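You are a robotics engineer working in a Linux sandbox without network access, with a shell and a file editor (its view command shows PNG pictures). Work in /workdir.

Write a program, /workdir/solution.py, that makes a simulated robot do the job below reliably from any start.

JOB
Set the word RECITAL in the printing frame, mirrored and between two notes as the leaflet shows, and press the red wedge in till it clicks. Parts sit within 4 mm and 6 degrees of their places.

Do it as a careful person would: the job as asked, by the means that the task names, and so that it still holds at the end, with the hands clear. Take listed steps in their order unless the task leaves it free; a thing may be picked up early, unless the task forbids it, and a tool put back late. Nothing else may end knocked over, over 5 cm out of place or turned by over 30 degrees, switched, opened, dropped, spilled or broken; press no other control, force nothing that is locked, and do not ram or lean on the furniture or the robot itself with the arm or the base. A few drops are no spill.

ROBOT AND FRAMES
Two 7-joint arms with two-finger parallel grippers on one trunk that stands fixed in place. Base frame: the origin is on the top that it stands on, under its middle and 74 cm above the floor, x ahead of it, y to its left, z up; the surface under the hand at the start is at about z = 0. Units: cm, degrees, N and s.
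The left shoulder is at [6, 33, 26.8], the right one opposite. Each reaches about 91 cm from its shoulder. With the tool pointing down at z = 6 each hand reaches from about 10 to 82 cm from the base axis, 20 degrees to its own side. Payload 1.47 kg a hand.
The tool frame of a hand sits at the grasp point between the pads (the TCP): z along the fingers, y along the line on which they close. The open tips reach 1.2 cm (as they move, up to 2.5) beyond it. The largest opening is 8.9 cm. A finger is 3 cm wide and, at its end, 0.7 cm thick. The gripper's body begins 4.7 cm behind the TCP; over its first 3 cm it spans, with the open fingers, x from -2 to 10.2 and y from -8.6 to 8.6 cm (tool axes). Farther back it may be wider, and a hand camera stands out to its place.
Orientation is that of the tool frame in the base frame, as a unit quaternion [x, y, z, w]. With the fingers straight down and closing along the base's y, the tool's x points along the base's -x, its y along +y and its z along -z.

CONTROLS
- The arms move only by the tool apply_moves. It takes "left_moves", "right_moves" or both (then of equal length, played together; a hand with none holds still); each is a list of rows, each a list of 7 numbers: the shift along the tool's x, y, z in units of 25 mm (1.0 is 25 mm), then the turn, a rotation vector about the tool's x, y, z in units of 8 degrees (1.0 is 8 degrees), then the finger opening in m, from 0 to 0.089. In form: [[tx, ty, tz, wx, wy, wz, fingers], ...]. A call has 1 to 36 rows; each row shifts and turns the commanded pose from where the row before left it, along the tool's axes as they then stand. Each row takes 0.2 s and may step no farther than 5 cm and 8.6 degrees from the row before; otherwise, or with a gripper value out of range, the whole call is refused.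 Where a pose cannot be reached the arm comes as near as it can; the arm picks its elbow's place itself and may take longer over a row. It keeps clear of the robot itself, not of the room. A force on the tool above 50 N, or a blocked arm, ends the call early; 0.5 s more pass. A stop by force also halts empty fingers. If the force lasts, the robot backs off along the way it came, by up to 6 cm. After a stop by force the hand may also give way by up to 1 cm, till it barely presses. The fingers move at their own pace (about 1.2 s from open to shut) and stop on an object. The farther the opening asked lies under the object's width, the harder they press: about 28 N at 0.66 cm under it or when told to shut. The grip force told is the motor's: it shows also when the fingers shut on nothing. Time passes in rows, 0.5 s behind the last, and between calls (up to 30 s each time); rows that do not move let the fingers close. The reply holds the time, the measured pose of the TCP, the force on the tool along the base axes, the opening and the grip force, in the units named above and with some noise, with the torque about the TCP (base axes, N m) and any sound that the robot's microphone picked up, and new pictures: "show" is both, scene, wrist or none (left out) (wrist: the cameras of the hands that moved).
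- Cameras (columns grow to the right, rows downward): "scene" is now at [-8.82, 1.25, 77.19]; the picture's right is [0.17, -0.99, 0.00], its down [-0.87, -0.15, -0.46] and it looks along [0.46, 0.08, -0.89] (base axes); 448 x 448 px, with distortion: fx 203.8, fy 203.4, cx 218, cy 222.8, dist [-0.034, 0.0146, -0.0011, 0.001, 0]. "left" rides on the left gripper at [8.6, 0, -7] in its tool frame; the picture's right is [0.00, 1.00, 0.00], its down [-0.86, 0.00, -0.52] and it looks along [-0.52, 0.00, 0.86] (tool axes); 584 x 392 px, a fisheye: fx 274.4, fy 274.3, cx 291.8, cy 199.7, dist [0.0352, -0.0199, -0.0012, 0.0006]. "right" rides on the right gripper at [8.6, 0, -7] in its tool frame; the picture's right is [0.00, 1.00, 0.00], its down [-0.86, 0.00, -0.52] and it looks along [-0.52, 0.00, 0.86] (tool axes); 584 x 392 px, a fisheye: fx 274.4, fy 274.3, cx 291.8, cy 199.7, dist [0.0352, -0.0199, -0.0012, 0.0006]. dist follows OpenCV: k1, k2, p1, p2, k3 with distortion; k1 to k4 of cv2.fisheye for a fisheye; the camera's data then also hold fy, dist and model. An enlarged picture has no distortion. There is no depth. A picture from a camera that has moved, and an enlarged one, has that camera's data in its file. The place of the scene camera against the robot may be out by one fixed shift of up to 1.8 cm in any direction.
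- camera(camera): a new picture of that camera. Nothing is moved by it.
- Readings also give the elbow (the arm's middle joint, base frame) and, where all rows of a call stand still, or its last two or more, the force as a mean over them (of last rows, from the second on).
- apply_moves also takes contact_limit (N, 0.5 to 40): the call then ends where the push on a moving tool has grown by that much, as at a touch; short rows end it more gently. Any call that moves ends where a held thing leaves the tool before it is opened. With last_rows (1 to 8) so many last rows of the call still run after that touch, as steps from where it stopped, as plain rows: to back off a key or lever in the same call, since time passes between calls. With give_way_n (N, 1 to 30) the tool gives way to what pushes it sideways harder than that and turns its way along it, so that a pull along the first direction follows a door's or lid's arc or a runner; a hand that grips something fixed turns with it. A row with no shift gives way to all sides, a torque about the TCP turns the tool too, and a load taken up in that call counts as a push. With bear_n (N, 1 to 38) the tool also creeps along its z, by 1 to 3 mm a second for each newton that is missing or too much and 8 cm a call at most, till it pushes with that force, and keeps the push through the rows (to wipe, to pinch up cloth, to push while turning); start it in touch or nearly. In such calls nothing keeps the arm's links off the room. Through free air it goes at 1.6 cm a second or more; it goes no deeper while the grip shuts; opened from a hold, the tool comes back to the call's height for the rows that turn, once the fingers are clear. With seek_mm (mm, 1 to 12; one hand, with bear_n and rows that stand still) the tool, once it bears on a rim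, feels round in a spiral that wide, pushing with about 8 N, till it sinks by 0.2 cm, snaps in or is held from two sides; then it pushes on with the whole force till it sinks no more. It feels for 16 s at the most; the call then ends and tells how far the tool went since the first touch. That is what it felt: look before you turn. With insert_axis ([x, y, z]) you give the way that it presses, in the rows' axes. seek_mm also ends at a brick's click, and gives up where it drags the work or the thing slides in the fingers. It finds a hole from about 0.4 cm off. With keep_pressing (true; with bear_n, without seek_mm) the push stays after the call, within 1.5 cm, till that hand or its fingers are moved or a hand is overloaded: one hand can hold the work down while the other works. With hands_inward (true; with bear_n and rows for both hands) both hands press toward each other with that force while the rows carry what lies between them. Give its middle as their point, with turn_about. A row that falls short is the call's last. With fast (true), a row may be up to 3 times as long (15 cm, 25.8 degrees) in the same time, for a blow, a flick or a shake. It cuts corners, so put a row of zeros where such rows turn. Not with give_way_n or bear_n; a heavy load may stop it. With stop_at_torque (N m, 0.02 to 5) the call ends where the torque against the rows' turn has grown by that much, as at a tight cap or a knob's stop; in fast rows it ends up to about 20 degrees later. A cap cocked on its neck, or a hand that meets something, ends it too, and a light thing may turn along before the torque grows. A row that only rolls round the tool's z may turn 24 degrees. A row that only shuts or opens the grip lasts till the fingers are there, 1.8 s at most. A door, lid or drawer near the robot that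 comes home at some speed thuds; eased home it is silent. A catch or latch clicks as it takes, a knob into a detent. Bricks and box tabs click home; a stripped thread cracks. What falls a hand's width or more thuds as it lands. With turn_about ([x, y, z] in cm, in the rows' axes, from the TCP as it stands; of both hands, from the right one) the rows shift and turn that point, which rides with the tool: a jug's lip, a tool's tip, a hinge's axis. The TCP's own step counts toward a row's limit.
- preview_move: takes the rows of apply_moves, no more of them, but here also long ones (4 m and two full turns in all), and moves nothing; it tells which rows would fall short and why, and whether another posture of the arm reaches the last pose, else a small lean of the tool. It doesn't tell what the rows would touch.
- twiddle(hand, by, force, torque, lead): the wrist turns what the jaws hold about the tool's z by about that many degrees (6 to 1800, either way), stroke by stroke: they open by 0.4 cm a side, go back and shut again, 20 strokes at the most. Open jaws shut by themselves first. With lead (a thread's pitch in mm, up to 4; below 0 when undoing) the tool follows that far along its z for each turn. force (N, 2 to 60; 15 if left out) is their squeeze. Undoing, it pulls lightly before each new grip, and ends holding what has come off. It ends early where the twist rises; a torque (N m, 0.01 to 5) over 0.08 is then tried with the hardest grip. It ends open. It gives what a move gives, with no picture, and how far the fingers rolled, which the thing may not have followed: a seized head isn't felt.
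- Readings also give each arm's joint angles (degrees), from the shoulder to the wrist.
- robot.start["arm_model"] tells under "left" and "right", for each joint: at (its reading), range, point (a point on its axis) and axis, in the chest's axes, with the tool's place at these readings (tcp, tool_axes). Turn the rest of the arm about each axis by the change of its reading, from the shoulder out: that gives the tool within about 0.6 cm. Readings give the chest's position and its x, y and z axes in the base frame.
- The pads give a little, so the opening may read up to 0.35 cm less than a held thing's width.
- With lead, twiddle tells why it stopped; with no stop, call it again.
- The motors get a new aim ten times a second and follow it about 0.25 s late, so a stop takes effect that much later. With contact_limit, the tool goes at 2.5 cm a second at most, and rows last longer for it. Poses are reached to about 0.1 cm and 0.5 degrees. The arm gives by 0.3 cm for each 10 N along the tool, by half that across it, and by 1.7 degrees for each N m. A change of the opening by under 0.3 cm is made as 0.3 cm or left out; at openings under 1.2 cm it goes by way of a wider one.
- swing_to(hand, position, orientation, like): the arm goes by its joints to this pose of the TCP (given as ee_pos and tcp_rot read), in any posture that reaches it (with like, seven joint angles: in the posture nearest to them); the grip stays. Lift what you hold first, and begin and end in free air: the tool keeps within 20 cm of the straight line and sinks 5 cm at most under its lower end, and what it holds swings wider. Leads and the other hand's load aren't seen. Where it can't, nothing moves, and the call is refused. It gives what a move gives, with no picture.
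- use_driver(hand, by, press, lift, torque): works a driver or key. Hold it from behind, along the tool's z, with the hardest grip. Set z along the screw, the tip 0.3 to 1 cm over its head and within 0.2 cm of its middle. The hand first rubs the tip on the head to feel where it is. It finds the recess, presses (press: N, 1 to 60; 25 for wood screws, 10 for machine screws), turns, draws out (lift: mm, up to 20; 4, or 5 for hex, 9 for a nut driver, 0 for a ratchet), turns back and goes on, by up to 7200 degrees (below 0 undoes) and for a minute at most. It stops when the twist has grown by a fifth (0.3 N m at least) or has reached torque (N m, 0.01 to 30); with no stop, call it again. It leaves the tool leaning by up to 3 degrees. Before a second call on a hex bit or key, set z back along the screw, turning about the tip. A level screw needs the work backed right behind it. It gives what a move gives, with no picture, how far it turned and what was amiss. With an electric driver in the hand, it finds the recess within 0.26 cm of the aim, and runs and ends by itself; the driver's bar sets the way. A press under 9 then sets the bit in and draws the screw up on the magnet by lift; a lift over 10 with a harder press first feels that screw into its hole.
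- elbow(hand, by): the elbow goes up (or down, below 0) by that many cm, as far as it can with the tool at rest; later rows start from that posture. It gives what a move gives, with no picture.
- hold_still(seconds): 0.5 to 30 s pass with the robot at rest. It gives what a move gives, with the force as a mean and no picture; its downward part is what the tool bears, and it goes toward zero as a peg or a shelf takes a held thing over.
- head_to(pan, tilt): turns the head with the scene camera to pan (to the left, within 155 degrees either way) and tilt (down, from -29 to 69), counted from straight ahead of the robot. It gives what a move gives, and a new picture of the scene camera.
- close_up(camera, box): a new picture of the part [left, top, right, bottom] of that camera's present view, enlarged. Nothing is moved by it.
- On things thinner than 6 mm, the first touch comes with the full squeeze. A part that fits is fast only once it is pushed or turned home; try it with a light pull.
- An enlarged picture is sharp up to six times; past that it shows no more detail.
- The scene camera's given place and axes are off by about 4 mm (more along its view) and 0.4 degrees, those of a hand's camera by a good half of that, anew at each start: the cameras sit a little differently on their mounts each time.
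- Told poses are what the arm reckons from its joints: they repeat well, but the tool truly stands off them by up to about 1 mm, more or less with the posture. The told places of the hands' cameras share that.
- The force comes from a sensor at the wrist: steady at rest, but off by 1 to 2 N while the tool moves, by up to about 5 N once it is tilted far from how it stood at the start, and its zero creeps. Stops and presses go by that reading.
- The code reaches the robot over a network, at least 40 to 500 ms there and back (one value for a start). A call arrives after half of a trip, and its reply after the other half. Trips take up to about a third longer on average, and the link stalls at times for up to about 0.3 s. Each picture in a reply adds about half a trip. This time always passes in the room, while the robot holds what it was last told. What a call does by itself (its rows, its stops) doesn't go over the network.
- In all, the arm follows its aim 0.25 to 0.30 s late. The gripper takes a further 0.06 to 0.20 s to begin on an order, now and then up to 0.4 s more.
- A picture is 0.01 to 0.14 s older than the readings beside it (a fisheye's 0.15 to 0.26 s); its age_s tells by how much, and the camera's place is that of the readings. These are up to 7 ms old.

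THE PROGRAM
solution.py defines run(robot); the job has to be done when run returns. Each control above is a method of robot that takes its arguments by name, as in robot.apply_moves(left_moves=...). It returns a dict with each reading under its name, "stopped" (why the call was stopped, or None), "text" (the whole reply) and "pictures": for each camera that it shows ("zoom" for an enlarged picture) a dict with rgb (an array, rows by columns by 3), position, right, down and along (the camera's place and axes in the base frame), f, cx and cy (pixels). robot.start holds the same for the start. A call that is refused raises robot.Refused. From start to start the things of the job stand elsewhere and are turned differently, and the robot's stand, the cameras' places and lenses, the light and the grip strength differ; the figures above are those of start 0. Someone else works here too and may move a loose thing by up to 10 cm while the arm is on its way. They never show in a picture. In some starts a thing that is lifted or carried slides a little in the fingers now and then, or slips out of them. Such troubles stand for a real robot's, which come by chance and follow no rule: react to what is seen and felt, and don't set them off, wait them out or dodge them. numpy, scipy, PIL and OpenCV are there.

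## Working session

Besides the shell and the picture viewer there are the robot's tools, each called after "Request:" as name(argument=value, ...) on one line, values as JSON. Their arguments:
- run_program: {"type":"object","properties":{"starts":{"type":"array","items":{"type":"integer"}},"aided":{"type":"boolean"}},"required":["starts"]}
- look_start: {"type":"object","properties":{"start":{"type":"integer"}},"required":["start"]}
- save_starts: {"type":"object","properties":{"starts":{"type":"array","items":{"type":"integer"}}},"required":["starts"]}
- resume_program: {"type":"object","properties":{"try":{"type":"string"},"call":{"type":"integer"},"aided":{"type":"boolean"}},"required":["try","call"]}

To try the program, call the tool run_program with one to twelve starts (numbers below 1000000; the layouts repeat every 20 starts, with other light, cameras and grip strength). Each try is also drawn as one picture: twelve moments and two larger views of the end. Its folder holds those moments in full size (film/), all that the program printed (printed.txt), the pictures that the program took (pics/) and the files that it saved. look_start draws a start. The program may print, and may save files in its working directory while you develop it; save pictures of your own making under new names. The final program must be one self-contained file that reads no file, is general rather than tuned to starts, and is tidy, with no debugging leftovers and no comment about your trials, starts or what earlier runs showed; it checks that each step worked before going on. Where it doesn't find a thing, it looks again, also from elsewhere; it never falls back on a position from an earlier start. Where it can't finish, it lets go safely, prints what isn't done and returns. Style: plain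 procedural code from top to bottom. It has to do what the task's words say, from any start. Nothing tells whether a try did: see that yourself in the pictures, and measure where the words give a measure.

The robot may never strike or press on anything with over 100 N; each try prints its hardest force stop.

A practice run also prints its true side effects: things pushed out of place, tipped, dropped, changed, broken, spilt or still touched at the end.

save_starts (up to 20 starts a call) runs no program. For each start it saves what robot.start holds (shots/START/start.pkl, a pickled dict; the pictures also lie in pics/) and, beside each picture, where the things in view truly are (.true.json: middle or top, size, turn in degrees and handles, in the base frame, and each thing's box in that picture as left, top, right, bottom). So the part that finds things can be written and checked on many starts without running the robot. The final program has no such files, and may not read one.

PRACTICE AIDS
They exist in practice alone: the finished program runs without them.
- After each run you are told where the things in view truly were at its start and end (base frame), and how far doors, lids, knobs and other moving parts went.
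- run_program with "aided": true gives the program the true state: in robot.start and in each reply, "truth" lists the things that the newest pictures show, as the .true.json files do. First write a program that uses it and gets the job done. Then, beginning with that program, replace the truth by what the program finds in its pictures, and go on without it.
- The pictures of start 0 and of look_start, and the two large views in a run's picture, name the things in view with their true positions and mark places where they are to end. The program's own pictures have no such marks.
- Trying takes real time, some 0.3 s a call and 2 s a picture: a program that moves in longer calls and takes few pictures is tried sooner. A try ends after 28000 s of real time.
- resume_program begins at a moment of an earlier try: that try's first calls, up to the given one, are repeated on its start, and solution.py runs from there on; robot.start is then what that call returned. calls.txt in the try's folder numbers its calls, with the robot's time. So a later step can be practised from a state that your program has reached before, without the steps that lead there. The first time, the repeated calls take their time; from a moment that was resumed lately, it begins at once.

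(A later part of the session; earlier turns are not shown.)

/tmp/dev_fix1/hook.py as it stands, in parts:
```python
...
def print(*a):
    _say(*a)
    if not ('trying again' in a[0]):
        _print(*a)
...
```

Request:
run_program(starts=[6002,6104,6207,6308,6410,6511,6612,6719,6809,6913,7001,7106], aided=false)

```text
start 6002: the program ran to its end; ended at 615 s after 422 calls; force stops 0; side effects: none; picture: runs/035_start6002/film.png
truly, at the start (base frame, cm): printing frame middle [30.8, -2.7, 0.8], turned 179.0 degrees; music note block middle [39.0, 12.2, 1.8], turned -67.0 degrees; letter l block middle [22.5, -34.1, 1.8], turned 38.0 degrees; letter a block middle [40.3, 24.8, 1.8], turned 109.0 degrees; letter t block middle [16.2, 20.5, 1.2], turned 173.0 degrees; letter i block middle [34.5, 22.3, 1.8], turned -17.0 degrees; letter c block middle [42.3, -33.8, 1.8], turned 86.0 degrees; letter e block middle [39.8, -38.1, 1.8], turned -68.0 degrees; letter r block middle [27.1, 27.2, 1.8], turned 103.0 degrees; music note block middle [36.8, -21.8, 1.8], turned 95.0 degrees; red locking wedge middle [31.9, -22.5, 1.4], turned 55.0 degrees; type setting leaflet middle [60.2, -8.2, 13.3], turned -102.0 degrees; second type board middle [33.5, -30.5, 0.3], turned -90.0 degrees; letter f block middle [33.5, 16.5, 1.8], turned -90.0 degrees; first type board middle [33.5, 20.5, 0.3], turned -90.0 degrees; blue paint bottle middle [68.0, 23.1, 7.8], turned -68.0 degrees
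truly, at the end (base frame, cm): printing frame middle [30.8, -2.7, 0.8], turned 179.0 degrees; music note block middle [40.3, -3.3, 1.9], turned 179.0 degrees; letter l block middle [38.4, -3.4, 1.9], turned 179.0 degrees; letter a block middle [36.0, -3.3, 1.9], turned 179.0 degrees; letter t block middle [33.3, -3.2, 1.9], turned 179.0 degrees; letter i block middle [31.4, -3.2, 1.9], turned -1.0 degrees; letter c block middle [29.7, -3.2, 1.9], turned 179.0 degrees; letter e block middle [27.4, -3.2, 1.9], turned 179.0 degrees; letter r block middle [25.1, -3.1, 1.9], turned 179.0 degrees; music note block middle [23.0, -3.1, 1.9], turned 179.0 degrees; red locking wedge middle [21.2, -3.1, 2.4], turned -1.0 degrees
Done: the row is set and the wedge has clicked.

start 6104: the program ran to its end; ended at 581 s after 399 calls; force stops 0; side effects: none; picture: runs/035_start6104/film.png
truly, at the start (base frame, cm): printing frame middle [28.8, -8.3, 0.8], turned -144.0 degrees; music note block middle [30.9, 15.2, 1.8], turned -111.0 degrees; letter l block middle [44.6, -43.7, 1.8], turned 147.0 degrees; letter a block middle [37.9, 7.6, 1.8], turned 87.0 degrees; letter t block middle [20.6, 22.3, 1.5], turned 47.0 degrees; letter i block middle [33.6, 22.9, 1.8], turned 32.0 degrees; letter c block middle [38.9, -29.8, 1.8], turned -125.0 degrees; letter e block middle [40.9, -38.9, 1.8], turned 107.0 degrees; letter r block middle [23.1, 9.2, 1.8], turned -95.0 degrees; music note block middle [27.4, -26.6, 1.2], turned -142.0 degrees; red locking wedge middle [25.1, -32.9, 1.4], turned -116.0 degrees; letter f block middle [33.2, 10.6, 1.8], turned -92.0 degrees; type setting leaflet middle [61.1, -17.5, 13.3], turned -82.0 degrees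; second type board middle [33.8, -37.5, 0.3], turned -86.0 degrees; first type board middle [33.3, 14.6, 0.3], turned -92.0 degrees; blue paint bottle middle [68.0, 18.1, 7.8], turned -68.0 degrees
truly, at the end (base frame, cm): printing frame middle [28.8, -8.3, 0.8], turned -144.0 degrees; music note block middle [36.8, -3.1, 1.9], turned -144.0 degrees; letter l block middle [35.3, -4.2, 1.9], turned -144.0 degrees; letter a block middle [33.3, -5.6, 1.9], turned -144.0 degrees; letter t block middle [31.1, -7.2, 1.9], turned -144.0 degrees; letter i block middle [29.6, -8.4, 1.9], turned 36.0 degrees; letter c block middle [28.2, -9.4, 1.9], turned -144.0 degrees; letter e block middle [26.4, -10.7, 1.9], turned -144.0 degrees; letter r block middle [24.6, -12.1, 1.9], turned -144.0 degrees; music note block middle [22.9, -13.3, 1.9], turned -144.0 degrees; red locking wedge middle [21.4, -14.4, 2.4], turned 37.0 degrees
Done: the row is set and the wedge has clicked.

start 6207: the program ran to its end; ended at 610 s after 410 calls; force stops 0; side effects: none; picture: runs/035_start6207/film.png
truly, at the start (base frame, cm): printing frame middle [25.6, -8.8, 0.8], turned -2.0 degrees; music note block middle [37.9, 14.3, 1.8], turned 110.0 degrees; letter l block middle [24.0, -27.0, 1.8], turned -163.0 degrees; letter a block middle [45.5, 19.7, 1.8], turned -73.0 degrees; letter t block middle [15.6, 21.6, 1.2], turned -18.0 degrees; letter i block middle [23.3, 13.0, 1.2], turned 16.0 degrees; letter c block middle [39.7, -29.8, 1.8], turned -32.0 degrees; letter e block middle [44.0, -40.1, 1.5], turned -121.0 degrees; letter r block middle [37.1, 30.6, 1.8], turned 154.0 degrees; music note block middle [39.7, -18.9, 0.9], turned -88.0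 degrees; red locking wedge middle [30.6, -35.8, 1.4], turned -64.0 degrees; second type board middle [35.4, -30.6, 0.3], turned -82.0 degrees; type setting leaflet middle [62.3, -12.8, 13.3], turned -94.0 degrees; letter f block middle [36.9, 19.8, 1.8], turned -109.0 degrees; first type board middle [38.2, 23.6, 0.3], turned -109.0 degrees; blue paint bottle middle [68.0, 23.1, 7.8], turned -68.0 degrees
truly, at the end (base frame, cm): printing frame middle [25.6, -8.8, 0.8], turned -2.0 degrees; music note block middle [16.2, -8.1, 1.9], turned -2.0 degrees; letter l block middle [18.0, -8.1, 1.9], turned -2.0 degrees; letter a block middle [20.4, -8.1, 1.9], turned -2.0 degrees; letter t block middle [23.1, -8.2, 1.9], turned -2.0 degrees; letter i block middle [25.0, -8.2, 1.9], turned -2.0 degrees; letter c block middle [26.8, -8.3, 1.9], turned -2.0 degrees; letter e block middle [29.0, -8.4, 1.9], turned -2.0 degrees; letter r block middle [31.3, -8.5, 1.9], turned -2.0 degrees; music note block middle [33.3, -8.5, 1.9], turned -2.0 degrees; red locking wedge middle [35.2, -8.6, 2.4], turned -2.0 degrees
Done: the row is set and the wedge has clicked.

start 6308: the program ran to its end; ended at 828 s after 473 calls; force stops 0; side effects: none; picture: runs/035_start6308/film.png
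truly, at the start (base frame, cm): printing frame middle [26.0, 19.0, 0.8], turned -88.0 degrees; music note block middle [37.1, 34.0, 0.9], turned -81.0 degrees; letter l block middle [33.1, 0.1, 1.8], turned 76.0 degrees; letter a block middle [36.7, 45.2, 1.8], turned 59.0 degrees; letter t block middle [6.3, 50.5, 1.2], turned 152.0 degrees; letter i block middle [35.3, 52.0, 1.8], turned 38.0 degrees; letter c block middle [20.0, -10.7, 1.8], turned 142.0 degrees; letter e block middle [41.0, -2.7, 1.4], turned -171.0 degrees; letter r block middle [17.9, 35.3, 1.6], turned 100.0 degrees; music note block middle [37.5, -11.6, 1.8], turned -54.0 degrees; red locking wedge middle [19.7, -4.9, 1.4], turned -174.0 degrees; type setting leaflet middle [57.4, 21.5, 13.3], turned -87.0 degrees; second type board middle [28.5, -5.5, 0.3], turned -90.0 degrees; letter f block middle [28.5, 41.5, 1.8], turned -90.0 degrees; first type board middle [28.5, 45.5, 0.3], turned -90.0 degrees; blue paint bottle middle [63.0, 48.1, 7.8], turned -68.0 degrees
truly, at the end (base frame, cm): printing frame middle [26.0, 19.0, 0.8], turned -88.0 degrees; music note block middle [26.8, 11.4, 1.9], turned -88.0 degrees; letter l block middle [26.2, 26.7, 1.9], turned -88.0 degrees; letter a block middle [26.3, 24.3, 1.9], turned -88.0 degrees; letter t block middle [26.4, 21.6, 1.9], turned -88.0 degrees; letter i block middle [26.5, 19.7, 1.9], turned -88.0 degrees; letter c block middle [26.5, 18.0, 1.9], turned -88.0 degrees; letter e block middle [26.6, 15.7, 1.9], turned -88.0 degrees; letter r block middle [26.7, 13.4, 1.9], turned -88.0 degrees; music note block middle [26.1, 28.6, 1.9], turned -88.0 degrees; red locking wedge middle [26.9, 9.5, 2.4], turned -88.0 degrees;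 closet door middle [-2.3, -51.6, 31.7], slid to 88.0 (shut 0.0, open 88.0)
truly, parts that move: closet door slides from 0 (shut) to 880 (open) mm: 880 at the start, 880 to 880 on the way, 880 at the end
setting the C: the fingers did not close on it; trying again
Done: the row is set and the wedge has clicked.

start 6410: the program ran to its end; ended at 558 s after 382 calls; force stops 0; side effects: none; picture: runs/035_start6410/film.png
truly, at the start (base frame, cm): printing frame middle [27.9, -6.3, 0.8], turned 149.0 degrees; music note block middle [37.0, 21.7, 1.8], turned 149.0 degrees; letter l block middle [36.7, -37.0, 1.8], turned 139.0 degrees; letter a block middle [45.0, 17.0, 1.7], turned -140.0 degrees; letter t block middle [16.0, 22.1, 1.2], turned -103.0 degrees; letter i block middle [45.3, 29.5, 1.6], turned 80.0 degrees; letter c block middle [42.6, -21.2, 1.8], turned -131.0 degrees; letter e block middle [45.0, -36.5, 1.7], turned 93.0 degrees; letter r block middle [21.4, 13.6, 1.5], turned 86.0 degrees; music note block middle [25.6, -24.3, 1.8], turned 173.0 degrees; red locking wedge middle [26.1, -32.5, 2.3], turned -87.0 degrees; type setting leaflet middle [61.1, -8.6, 13.3], turned -90.0 degrees; letter f block middle [33.5, 16.5, 1.8], turned -90.0 degrees; second type board middle [33.1, -28.2, 0.3], turned -87.0 degrees; first type board middle [33.5, 20.5, 0.3], turned -90.0 degrees; blue paint bottle middle [68.0, 23.1, 7.8], turned -68.0 degrees
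truly, at the end (base frame, cm): printing frame middle [27.9, -6.3, 0.8], turned 149.0 degrees; music note block middle [35.8, -11.6, 1.9], turned 149.0 degrees; letter l block middle [34.2, -10.7, 1.9], turned 149.0 degrees; letter a block middle [32.1, -9.5, 1.9], turned 149.0 degrees; letter t block middle [29.8, -8.0, 1.9], turned 149.0 degrees; letter i block middle [28.2, -7.0, 1.9], turned -31.0 degrees; letter c block middle [26.7, -6.1, 1.9], turned 149.0 degrees; letter e block middle [24.8, -4.9, 1.9], turned 149.0 degrees; letter r block middle [22.8, -3.8, 1.9], turned 149.0 degrees; music note block middle [21.1, -2.7, 1.9], turned 149.0 degrees; red locking wedge middle [19.5, -1.7, 2.4], turned -31.0 degrees
Done: the row is set and the wedge has clicked.

start 6511: the program ran to its end; ended at 650 s after 365 calls; force stops 0; side effects: none; picture: runs/035_start6511/film.png
truly, at the start (base frame, cm): printing frame middle [27.2, -3.5, 0.8], turned 55.0 degrees; music note block middle [29.4, 27.4, 1.8], turned -16.0 degrees; letter l block middle [26.6, -26.1, 1.8], turned 171.0 degrees; letter a block middle [43.8, 18.2, 1.8], turned 11.0 degrees; letter t block middle [16.9, 21.1, 1.2], turned -13.0 degrees; letter i block middle [30.4, 12.6, 1.8], turned -48.0 degrees; letter c block middle [39.2, -21.5, 1.8], turned 162.0 degrees; letter e block middle [33.1, -41.0, 1.2], turned 39.0 degrees; letter r block middle [22.2, 11.5, 1.6], turned -20.0 degrees; music note block middle [44.5, -29.2, 1.8], turned -176.0 degrees; red locking wedge middle [28.7, -32.9, 1.4], turned -161.0 degrees; type setting leaflet middle [59.4, -4.6, 13.3], turned -93.0 degrees; letter f block middle [33.8, 16.8, 1.8], turned -87.0 degrees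; first type board middle [33.5, 20.8, 0.3], turned -87.0 degrees; blue paint bottle middle [68.0, 23.1, 7.8], turned -68.0 degrees; orange jotter middle [61.5, -61.5, 1.8], turned -95.0 degrees
truly, at the end (base frame, cm): printing frame middle [27.2, -3.5, 0.8], turned 55.0 degrees; music note block middle [31.2, 3.1, 1.9], turned 55.0 degrees; letter l block middle [22.4, -9.5, 1.9], turned 55.0 degrees; letter a block middle [23.8, -7.5, 1.9], turned 55.0 degrees; letter t block middle [25.3, -5.3, 1.9], turned 55.0 degrees; letter i block middle [26.4, -3.7, 1.9], turned 55.0 degrees; letter c block middle [27.4, -2.3, 1.9], turned 55.0 degrees; letter e block middle [28.7, -0.5, 1.9], turned 55.0 degrees; letter r block middle [30.0, 1.4, 1.9], turned 55.0 degrees; music note block middle [21.4, -11.0, 1.9], turned 55.0 degrees; red locking wedge middle [32.2, 4.6, 2.4], turned -125.0 degrees
Done: the row is set and the wedge has clicked.

start 6612: the program ran to its end; ended at 650 s after 458 calls; force stops 0; side effects: none; picture: runs/035_start6612/film.png
truly, at the start (base frame, cm): printing frame middle [20.3, -8.9, 0.8], turned 125.0 degrees; music note block middle [36.0, 6.1, 1.8], turned -112.0 degrees; letter l block middle [32.7, -44.4, 1.8], turned -6.0 degrees; letter a block middle [40.6, 12.2, 1.5], turned 175.0 degrees; letter t block middle [6.8, 20.9, 1.2], turned -63.0 degrees; letter i block middle [33.3, 23.4, 1.8], turned -70.0 degrees; letter c block middle [27.6, -25.0, 1.6], turned 146.0 degrees; letter e block middle [25.9, -37.9, 1.8], turned 98.0 degrees; letter r block middle [19.4, 8.7, 1.8], turned -70.0 degrees; music note block middle [19.6, -24.7, 1.6], turned -18.0 degrees; red locking wedge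 middle [25.1, -32.6, 1.4], turned 77.0 degrees; type setting leaflet middle [54.8, -16.4, 13.3], turned -87.0 degrees; blue paint bottle middle [63.0, 18.1, 7.8], turned -68.0 degrees; letter f block middle [28.5, 11.5, 1.8], turned -90.0 degrees; second type board middle [28.1, -35.2, 0.3], turned -93.0 degrees; first type board middle [28.5, 15.5, 0.3], turned -90.0 degrees
truly, at the end (base frame, cm): printing frame middle [20.3, -8.9, 0.8], turned 125.0 degrees; music note block middle [25.4, -16.9, 1.9], turned 125.0 degrees; letter l block middle [24.3, -15.4, 1.9], turned 125.0 degrees; letter a block middle [22.9, -13.5, 1.9], turned 125.0 degrees; letter t block middle [21.4, -11.2, 1.9], turned 125.0 degrees; letter i block middle [20.3, -9.7, 1.9], turned -55.0 degrees; letter c block middle [19.3, -8.3, 1.9], turned 125.0 degrees; letter e block middle [18.0, -6.5, 1.9], turned 125.0 degrees; letter r block middle [16.7, -4.6, 1.9], turned 125.0 degrees; music note block middle [15.5, -2.8, 1.9], turned 125.0 degrees; red locking wedge middle [14.5, -1.4, 2.4], turned -56.0 degrees
finding the work: the arm found no way; trying again
Done: the row is set and the wedge has clicked.

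start 6719: the program ran to its end; ended at 757 s after 516 calls; force stops 0; side effects: none; picture: runs/035_start6719/film.png
truly, at the start (base frame, cm): printing frame middle [22.7, 15.0, 0.8], turned -168.0 degrees; music note block middle [29.5, 36.7, 1.8], turned -43.0 degrees; letter l block middle [28.3, -10.1, 1.8], turned -123.0 degrees; letter a block middle [17.5, 35.5, 1.7], turned 28.0 degrees; letter t block middle [6.3, 57.6, 1.2], turned -91.0 degrees; letter i block middle [37.7, 52.7, 1.8], turned 148.0 degrees; letter c block middle [29.0, 3.6, 1.8], turned -108.0 degrees; letter e block middle [37.7, -4.1, 1.8], turned 156.0 degrees; letter r block middle [23.2, 37.2, 1.8], turned -173.0 degrees; music note block middle [20.7, -13.4, 1.8], turned 122.0 degrees; red locking wedge middle [20.9, -3.7, 1.4], turned 178.0 degrees; type setting leaflet middle [54.3, 13.9, 13.3], turned -83.0 degrees; second type board middle [28.5, -5.5, 0.3], turned -90.0 degrees
truly, at the end (base frame, cm): printing frame middle [22.7, 15.0, 0.8], turned -168.0 degrees; music note block middle [32.1, 16.6, 1.9], turned -168.0 degrees; letter l block middle [30.3, 16.2, 1.9], turned -168.0 degrees; letter a block middle [28.0, 15.6, 1.9], turned -168.0 degrees; letter t block middle [25.3, 15.1, 1.9], turned -168.0 degrees; letter i block middle [23.5, 14.7, 1.9], turned 12.0 degrees; letter c block middle [21.8, 14.3, 1.9], turned -168.0 degrees; letter e block middle [19.6, 13.8, 1.9], turned -168.0 degrees; letter r block middle [17.3, 13.3, 1.9], turned -168.0 degrees; music note block middle [15.3, 12.9, 1.9], turned -168.0 degrees; red locking wedge middle [13.5, 12.5, 2.4], turned -168.0 degrees; closet door middle [-2.3, -51.6, 31.7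], slid to 88.0 (shut 0.0, open 88.0)
truly, parts that move: closet door slides from 0 (shut) to 880 (open) mm: 880 at the start, 880 to 880 on the way, 880 at the end
setting the L: the fingers did not close on it; trying again
Done: the row is set and the wedge has clicked.

start 6809: the program ran to its end; ended at 668 s after 396 calls; force stops 0; side effects: none; picture: runs/035_start6809/film.png
truly, at the start (base frame, cm): printing frame middle [32.4, -5.1, 0.8], turned -159.0 degrees; music note block middle [40.2, 26.2, 1.8], turned 27.0 degrees; letter l block middle [37.3, -35.5, 1.8], turned 37.0 degrees; letter a block middle [45.7, 18.0, 1.6], turned -68.0 degrees; letter t block middle [17.9, 33.3, 1.2], turned 109.0 degrees; letter i block middle [38.9, 19.8, 1.8], turned 91.0 degrees; letter c block middle [44.8, -34.4, 1.8], turned 96.0 degrees; letter e block middle [30.0, -30.9, 1.8], turned -161.0 degrees; letter r block middle [24.0, 13.7, 1.8], turned 178.0 degrees; music note block middle [26.5, -19.0, 1.2], turned -114.0 degrees; red locking wedge middle [29.6, -26.2, 1.4], turned -37.0 degrees; letter f block middle [33.8, 15.6, 1.8], turned -94.0 degrees; second type board middle [33.3, -31.7, 0.3], turned -75.0 degrees; first type board middle [34.0, 19.6, 0.3], turned -94.0 degrees; type setting leaflet middle [60.9, -8.2, 13.3], turned -91.0 degrees; blue paint bottle middle [68.0, 23.1, 7.8], turned -68.0 degrees
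truly, at the end (base frame, cm): printing frame middle [32.4, -5.1, 0.8], turned -159.0 degrees; music note block middle [41.4, -2.2, 1.9], turned -159.0 degrees; letter l block middle [39.7, -2.8, 1.9], turned -159.0 degrees; letter a block middle [37.5, -3.7, 1.9], turned -159.0 degrees; letter t block middle [35.0, -4.7, 1.9], turned -159.0 degrees; letter i block middle [33.2, -5.3, 1.9], turned -159.0 degrees; letter c block middle [31.5, -6.0, 1.9], turned -159.0 degrees; letter e block middle [29.5, -6.8, 1.9], turned -159.0 degrees; letter r block middle [27.3, -7.6, 1.9], turned -159.0 degrees; music note block middle [25.4, -8.3, 1.9], turned -159.0 degrees; red locking wedge middle [23.7, -9.0, 2.4], turned 21.0 degrees
Done: the row is set and the wedge has clicked.

start 6913: the program ran to its end; ended at 668 s after 379 calls; force stops 0; side effects: none; picture: runs/035_start6913/film.png
truly, at the start (base frame, cm): printing frame middle [25.1, -3.1, 0.8], turned -30.0 degrees; music note block middle [33.2, 35.9, 1.8], turned 124.0 degrees; letter l block middle [37.1, -33.1, 1.8], turned -18.0 degrees; letter a block middle [43.7, 30.5, 1.8], turned -141.0 degrees; letter t block middle [26.7, 30.1, 1.8], turned 15.0 degrees; letter i block middle [29.1, 16.2, 1.5], turned -137.0 degrees; letter c block middle [25.1, -15.7, 1.8], turned -123.0 degrees; letter e block middle [20.9, -34.2, 1.2], turned -2.0 degrees; letter r block middle [34.5, 15.2, 1.5], turned -30.0 degrees; music note block middle [45.2, -23.8, 1.5], turned -111.0 degrees; red locking wedge middle [28.6, -27.2, 1.4], turned 150.0 degrees; second type board middle [33.0, -24.1, 0.3], turned -86.0 degrees; type setting leaflet middle [62.0, -7.7, 13.3], turned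 -96.0 degrees; blue paint bottle middle [68.0, 28.1, 7.8], turned -68.0 degrees; letter f block middle [36.1, 22.7, 1.8], turned -89.0 degrees; yellow paint bottle middle [66.8, 36.3, 7.8], turned -82.0 degrees
truly, at the end (base frame, cm): printing frame middle [25.1, -3.1, 0.8], turned -30.0 degrees; music note block middle [32.0, -6.5, 1.9], turned -30.0 degrees; letter l block middle [18.7, 1.2, 1.9], turned -30.0 degrees; letter a block middle [20.8, 0.0, 1.9], turned -30.0 degrees; letter t block middle [23.2, -1.3, 1.9], turned -30.0 degrees; letter i block middle [24.8, -2.3, 1.9], turned -30.0 degrees; letter c block middle [26.3, -3.2, 1.9], turned -30.0 degrees; letter e block middle [28.2, -4.3, 1.9], turned -30.0 degrees; letter r block middle [30.2, -5.5, 1.9], turned -30.0 degrees; music note block middle [17.2, 2.2, 1.9], turned -30.0 degrees; red locking wedge middle [33.6, -7.4, 2.4], turned -30.0 degrees
setting the L: the arm was stopped on its way: stopped (right hand): the held thing left the tool; the commanded pose is now the measured one; trying again
Done: the row is set and the wedge has clicked.

start 7001: the program ran to its end; ended at 697 s after 418 calls; force stops 0; side effects: none; picture: runs/035_start7001/film.png
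truly, at the start (base frame, cm): printing frame middle [16.5, -8.5, 0.8], turned -83.0 degrees; music note block middle [26.5, 25.0, 1.8], turned -15.0 degrees; letter l block middle [22.0, -33.5, 1.8], turned 176.0 degrees; letter a block middle [35.2, 23.6, 1.6], turned 113.0 degrees; letter t block middle [3.0, 21.2, 1.2], turned -172.0 degrees; letter i block middle [30.7, 5.0, 1.2], turned 83.0 degrees; letter c block middle [30.7, -32.5, 1.8], turned 109.0 degrees; letter e block middle [29.2, -44.0, 1.8], turned -173.0 degrees; letter r block middle [19.5, 23.4, 1.8], turned -74.0 degrees; music note block middle [30.7, -26.9, 1.8], turned -109.0 degrees; red locking wedge middle [15.8, -25.5, 1.4], turned 79.0 degrees; type setting leaflet middle [52.6, -21.8, 13.3], turned -87.0 degrees; orange jotter middle [51.5, -66.5, 1.8], turned -95.0 degrees; black jotter middle [51.5, -66.5, 0.6], turned -87.0 degrees; second type board middle [23.9, -34.9, 0.3], turned -94.0 degrees; letter f block middle [23.7, 11.5, 1.8], turned -89.0 degrees
truly, at the end (base frame, cm): printing frame middle [16.5, -8.5, 0.8], turned -83.0 degrees; music note block middle [18.1, -16.1, 1.9], turned -83.0 degrees; letter l block middle [16.0, -0.9, 1.9], turned -83.0 degrees; letter a block middle [16.4, -3.2, 1.9], turned -83.0 degrees; letter t block middle [16.7, -5.9, 1.9], turned -83.0 degrees; letter i block middle [16.9, -7.8, 1.9], turned 97.0 degrees; letter c block middle [17.1, -9.6, 1.9], turned -83.0 degrees; letter e block middle [17.4, -11.8, 1.9], turned -83.0 degrees; letter r block middle [17.7, -14.0, 1.9], turned -83.0 degrees; music note block middle [15.8, 1.0, 1.9], turned -83.0 degrees; red locking wedge middle [18.3, -17.9, 2.4], turned 97.0 degrees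; type setting leaflet middle [52.6, -21.8, 13.3], turned -87.0 degrees
Done: the row is set and the wedge has clicked.

start 7106: the program ran to its end; ended at 687 s after 427 calls; force stops 0; side effects: none; picture: runs/035_start7106/film.png
truly, at the start (base frame, cm): printing frame middle [23.8, -5.2, 0.8], turned 95.0 degrees; music note block middle [30.1, 29.5, 1.8], turned 173.0 degrees; letter l block middle [39.9, -26.8, 1.8], turned -59.0 degrees; letter a block middle [38.0, 16.1, 1.8], turned -68.0 degrees; letter t block middle [17.2, 26.7, 1.8], turned -153.0 degrees; letter i block middle [35.5, 21.3, 1.8], turned -162.0 degrees; letter c block middle [21.1, -33.4, 1.8], turned -23.0 degrees; letter e block middle [34.5, -31.5, 1.8], turned -10.0 degrees; letter r block middle [24.6, 19.8, 1.8], turned 165.0 degrees; music note block middle [40.8, -19.3, 0.9], turned 33.0 degrees; red locking wedge middle [28.2, -22.8, 1.3], turned 97.0 degrees; blue paint bottle middle [63.0, 23.1, 7.8], turned -68.0 degrees; letter f block middle [30.4, 19.1, 1.8], turned -74.0 degrees; type setting leaflet middle [59.1, -16.6, 13.3], turned -92.0 degrees; second type board middle [31.0, -32.4, 0.3], turned -83.0 degrees; first type board middle [29.3, 22.9, 0.3], turned -74.0 degrees
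truly, at the end (base frame, cm): printing frame middle [23.8, -5.2, 0.8], turned 95.0 degrees; music note block middle [22.7, 2.5, 1.9], turned 95.0 degrees; letter l block middle [24.0, -12.8, 1.9], turned 95.0 degrees; letter a block middle [23.8, -10.4, 1.9], turned 95.0 degrees; letter t block middle [23.6, -7.7, 1.9], turned 95.0 degrees; letter i block middle [23.4, -5.9, 1.9], turned -85.0 degrees; letter c block middle [23.3, -4.1, 1.9], turned 95.0 degrees; letter e block middle [23.0, -1.9, 1.9], turned 95.0 degrees; letter r block middle [22.9, 0.4, 1.9], turned 95.0 degrees; music note block middle [24.2, -14.7, 1.9], turned 95.0 degrees; red locking wedge middle [22.5, 4.3, 2.4], turned 95.0 degrees
Done: the row is set and the wedge has clicked.
```

```bash
cd /workdir; cat > /tmp/ends3.txt <<'E'
4513 25.1 -3.1 -30 | 17.2 2.2 -30, 18.8 1.3 -30, 20.8 0.0 -30, 23.1 -1.4 -30, 24.8 -2.3 -30, 26.3 -3.2 -30, 28.2 -4.3 -30, 30.2 -5.5 -30, 32.0 -6.5 -30, 33.6 -7.4 -30
6002 30.8 -2.7 179 | 40.3 -3.3 179, 38.4 -3.4 179, 36.0 -3.3 179, 33.3 -3.2 179, 31.4 -3.2 -1, 29.7 -3.2 179, 27.4 -3.2 179, 25.1 -3.1 179, 23.0 -3.1 179, 21.2 -3.1 -1
6104 28.8 -8.3 -144 | 36.8 -3.1 -144, 35.3 -4.2 -144, 33.3 -5.6 -144, 31.1 -7.2 -144, 29.6 -8.4 36, 28.2 -9.4 -144, 26.4 -10.7 -144, 24.6 -12.1 -144, 22.9 -13.3 -144, 21.4 -14.4 37
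6207 25.6 -8.8 -2 | 16.2 -8.1 -2, 18.0 -8.1 -2, 20.4 -8.1 -2, 23.1 -8.2 -2, 25.0 -8.2 -2, 26.8 -8.3 -2, 29.0 -8.4 -2, 31.3 -8.5 -2, 33.3 -8.5 -2, 35.2 -8.6 -2
6308 26.0 19.0 -88 | 26.1 28.6 -88, 26.2 26.7 -88, 26.3 24.3 -88, 26.4 21.6 -88, 26.5 19.7 -88, 26.5 18.0 -88, 26.6 15.7 -88, 26.7 13.4 -88, 26.8 11.4 -88, 26.9 9.5 -88
6410 27.9 -6.3 149 | 35.8 -11.6 149, 34.2 -10.7 149, 32.1 -9.5 149, 29.8 -8.0 149, 28.2 -7.0 -31, 26.7 -6.1 149, 24.8 -4.9 149, 22.8 -3.8 149, 21.1 -2.7 149, 19.5 -1.7 -31
6511 27.2 -3.5 55 | 21.4 -11.0 55, 22.4 -9.5 55, 23.8 -7.5 55, 25.3 -5.3 55, 26.4 -3.7 55, 27.4 -2.3 55, 28.7 -0.5 55, 30.0 1.4 55, 31.2 3.1 55, 32.2 4.6 -125
6612 20.3 -8.9 125 | 25.4 -16.9 125, 24.3 -15.4 125, 22.9 -13.5 125, 21.4 -11.2 125, 20.3 -9.7 -55, 19.3 -8.3 125, 18.0 -6.5 125, 16.7 -4.6 125, 15.5 -2.8 125, 14.5 -1.4 -56
6719 22.7 15.0 -168 | 32.1 16.6 -168, 30.3 16.2 -168, 28.0 15.6 -168, 25.3 15.1 -168, 23.5 14.7 12, 21.8 14.3 -168, 19.6 13.8 -168, 17.3 13.3 -168, 15.3 12.9 -168, 13.5 12.5 -168
6809 32.4 -5.1 -159 | 41.4 -2.2 -159, 39.7 -2.8 -159, 37.5 -3.7 -159, 35.0 -4.7 -159, 33.2 -5.3 -159, 31.5 -6.0 -159, 29.5 -6.8 -159, 27.3 -7.6 -159, 25.4 -8.3 -159, 23.7 -9.0 21
6913 25.1 -3.1 -30 | 17.2 2.2 -30, 18.7 1.2 -30, 20.8 0.0 -30, 23.2 -1.3 -30, 24.8 -2.3 -30, 26.3 -3.2 -30, 28.2 -4.3 -30, 30.2 -5.5 -30, 32.0 -6.5 -30, 33.6 -7.4 -30
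7001 16.5 -8.5 -83 | 15.8 1.0 -83, 16.0 -0.9 -83, 16.4 -3.2 -83, 16.7 -5.9 -83, 16.9 -7.8 97, 17.1 -9.6 -83, 17.4 -11.8 -83, 17.7 -14.0 -83, 18.1 -16.1 -83, 18.3 -17.9 97
7106 23.8 -5.2 95 | 24.2 -14.7 95, 24.0 -12.8 95, 23.8 -10.4 95, 23.6 -7.7 95, 23.4 -5.9 -85, 23.3 -4.1 95, 23.0 -1.9 95, 22.9 0.4 95, 22.7 2.5 95, 22.5 4.3 95
E
python3 - <<'E'
import numpy as np, ast, re
w=np.array([1.7,2.0,2.8,2.6,1.2,2.3,2.2,2.4,1.7,1.6])
tight=-10.35+np.cumsum(w)-w/2; tight[-1]=9.55
worst=[]
for l in open('/tmp/ends3.txt'):
    a,b=l.split('|'); s,x,y,h=a.split(); x,y,h=float(x),float(y),float(h)
    P=np.array([[float(v) for v in p.split()] for p in b.split(',')])
    c,si=np.cos(np.radians(h)),np.sin(np.radians(h))
    loc=(P[:,:2]-[x,y])@np.array([[c,-si],[si,c]])
    dy=(P[:,2]-h+180)%360-180; dy[[4,9]]=(dy[[4,9]]+90)%180-90
    worst.append((np.hypot(loc[:,0]-tight,loc[:,1]-0.5).max(),abs(dy).max()))
print(len(worst),np.max(worst,0))
src=open('/workdir/solution.py').read()
names=[n.name for n in ast.parse(src).body if isinstance(n,(ast.FunctionDef,ast.ClassDef))]
print([n for n in names if len(re.findall(r'\b'+n+r'\b',src))<2])
E
cmp solution.py runs/035_start7106/solution.py && echo "same as tested"; grep -n -i -E "truth|open\(|pickle|trial[^s ]|debug|earlier run|start [0-9]" solution.py; grep -n "print(" solution.py | cut -c1-110
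```

```text
13 [0.1663459 1.       ]
['run']
same as tested
544:        results = [residual(trial) for trial in trials]
1596:            print(f'{name}: {trouble}; trying again')
1692:        print('Done: the row is set and the wedge has clicked.')
1694:        print(f'Not done: {failure}. Still to set: {STEPS[len(W.row):]}. The wedge has clicked: {W.clicke
1698:        print(f'Not done: {failure}.')
```

View /workdir/runs/035_start6913/film.png

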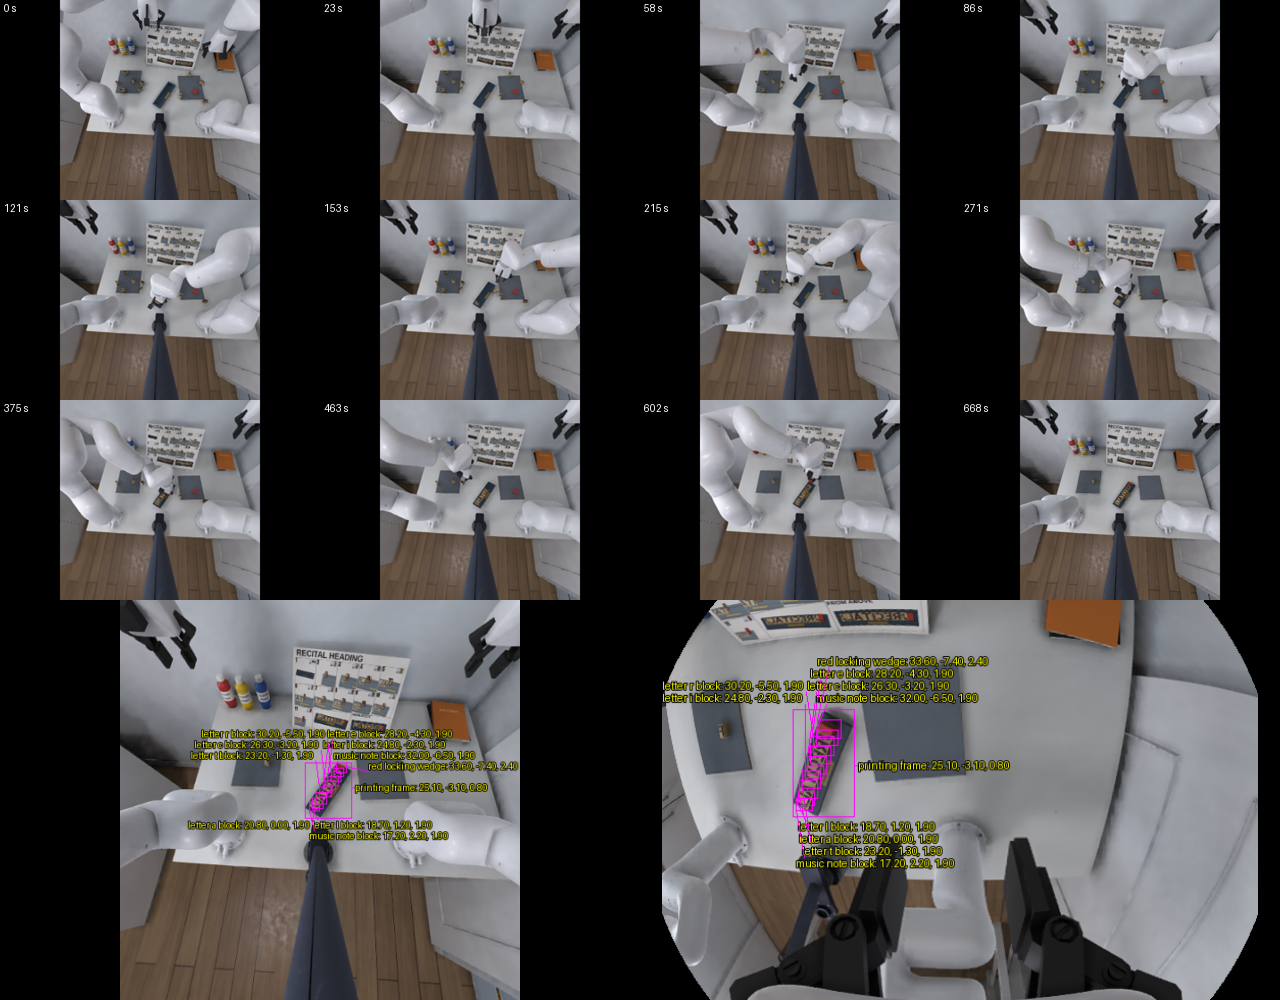

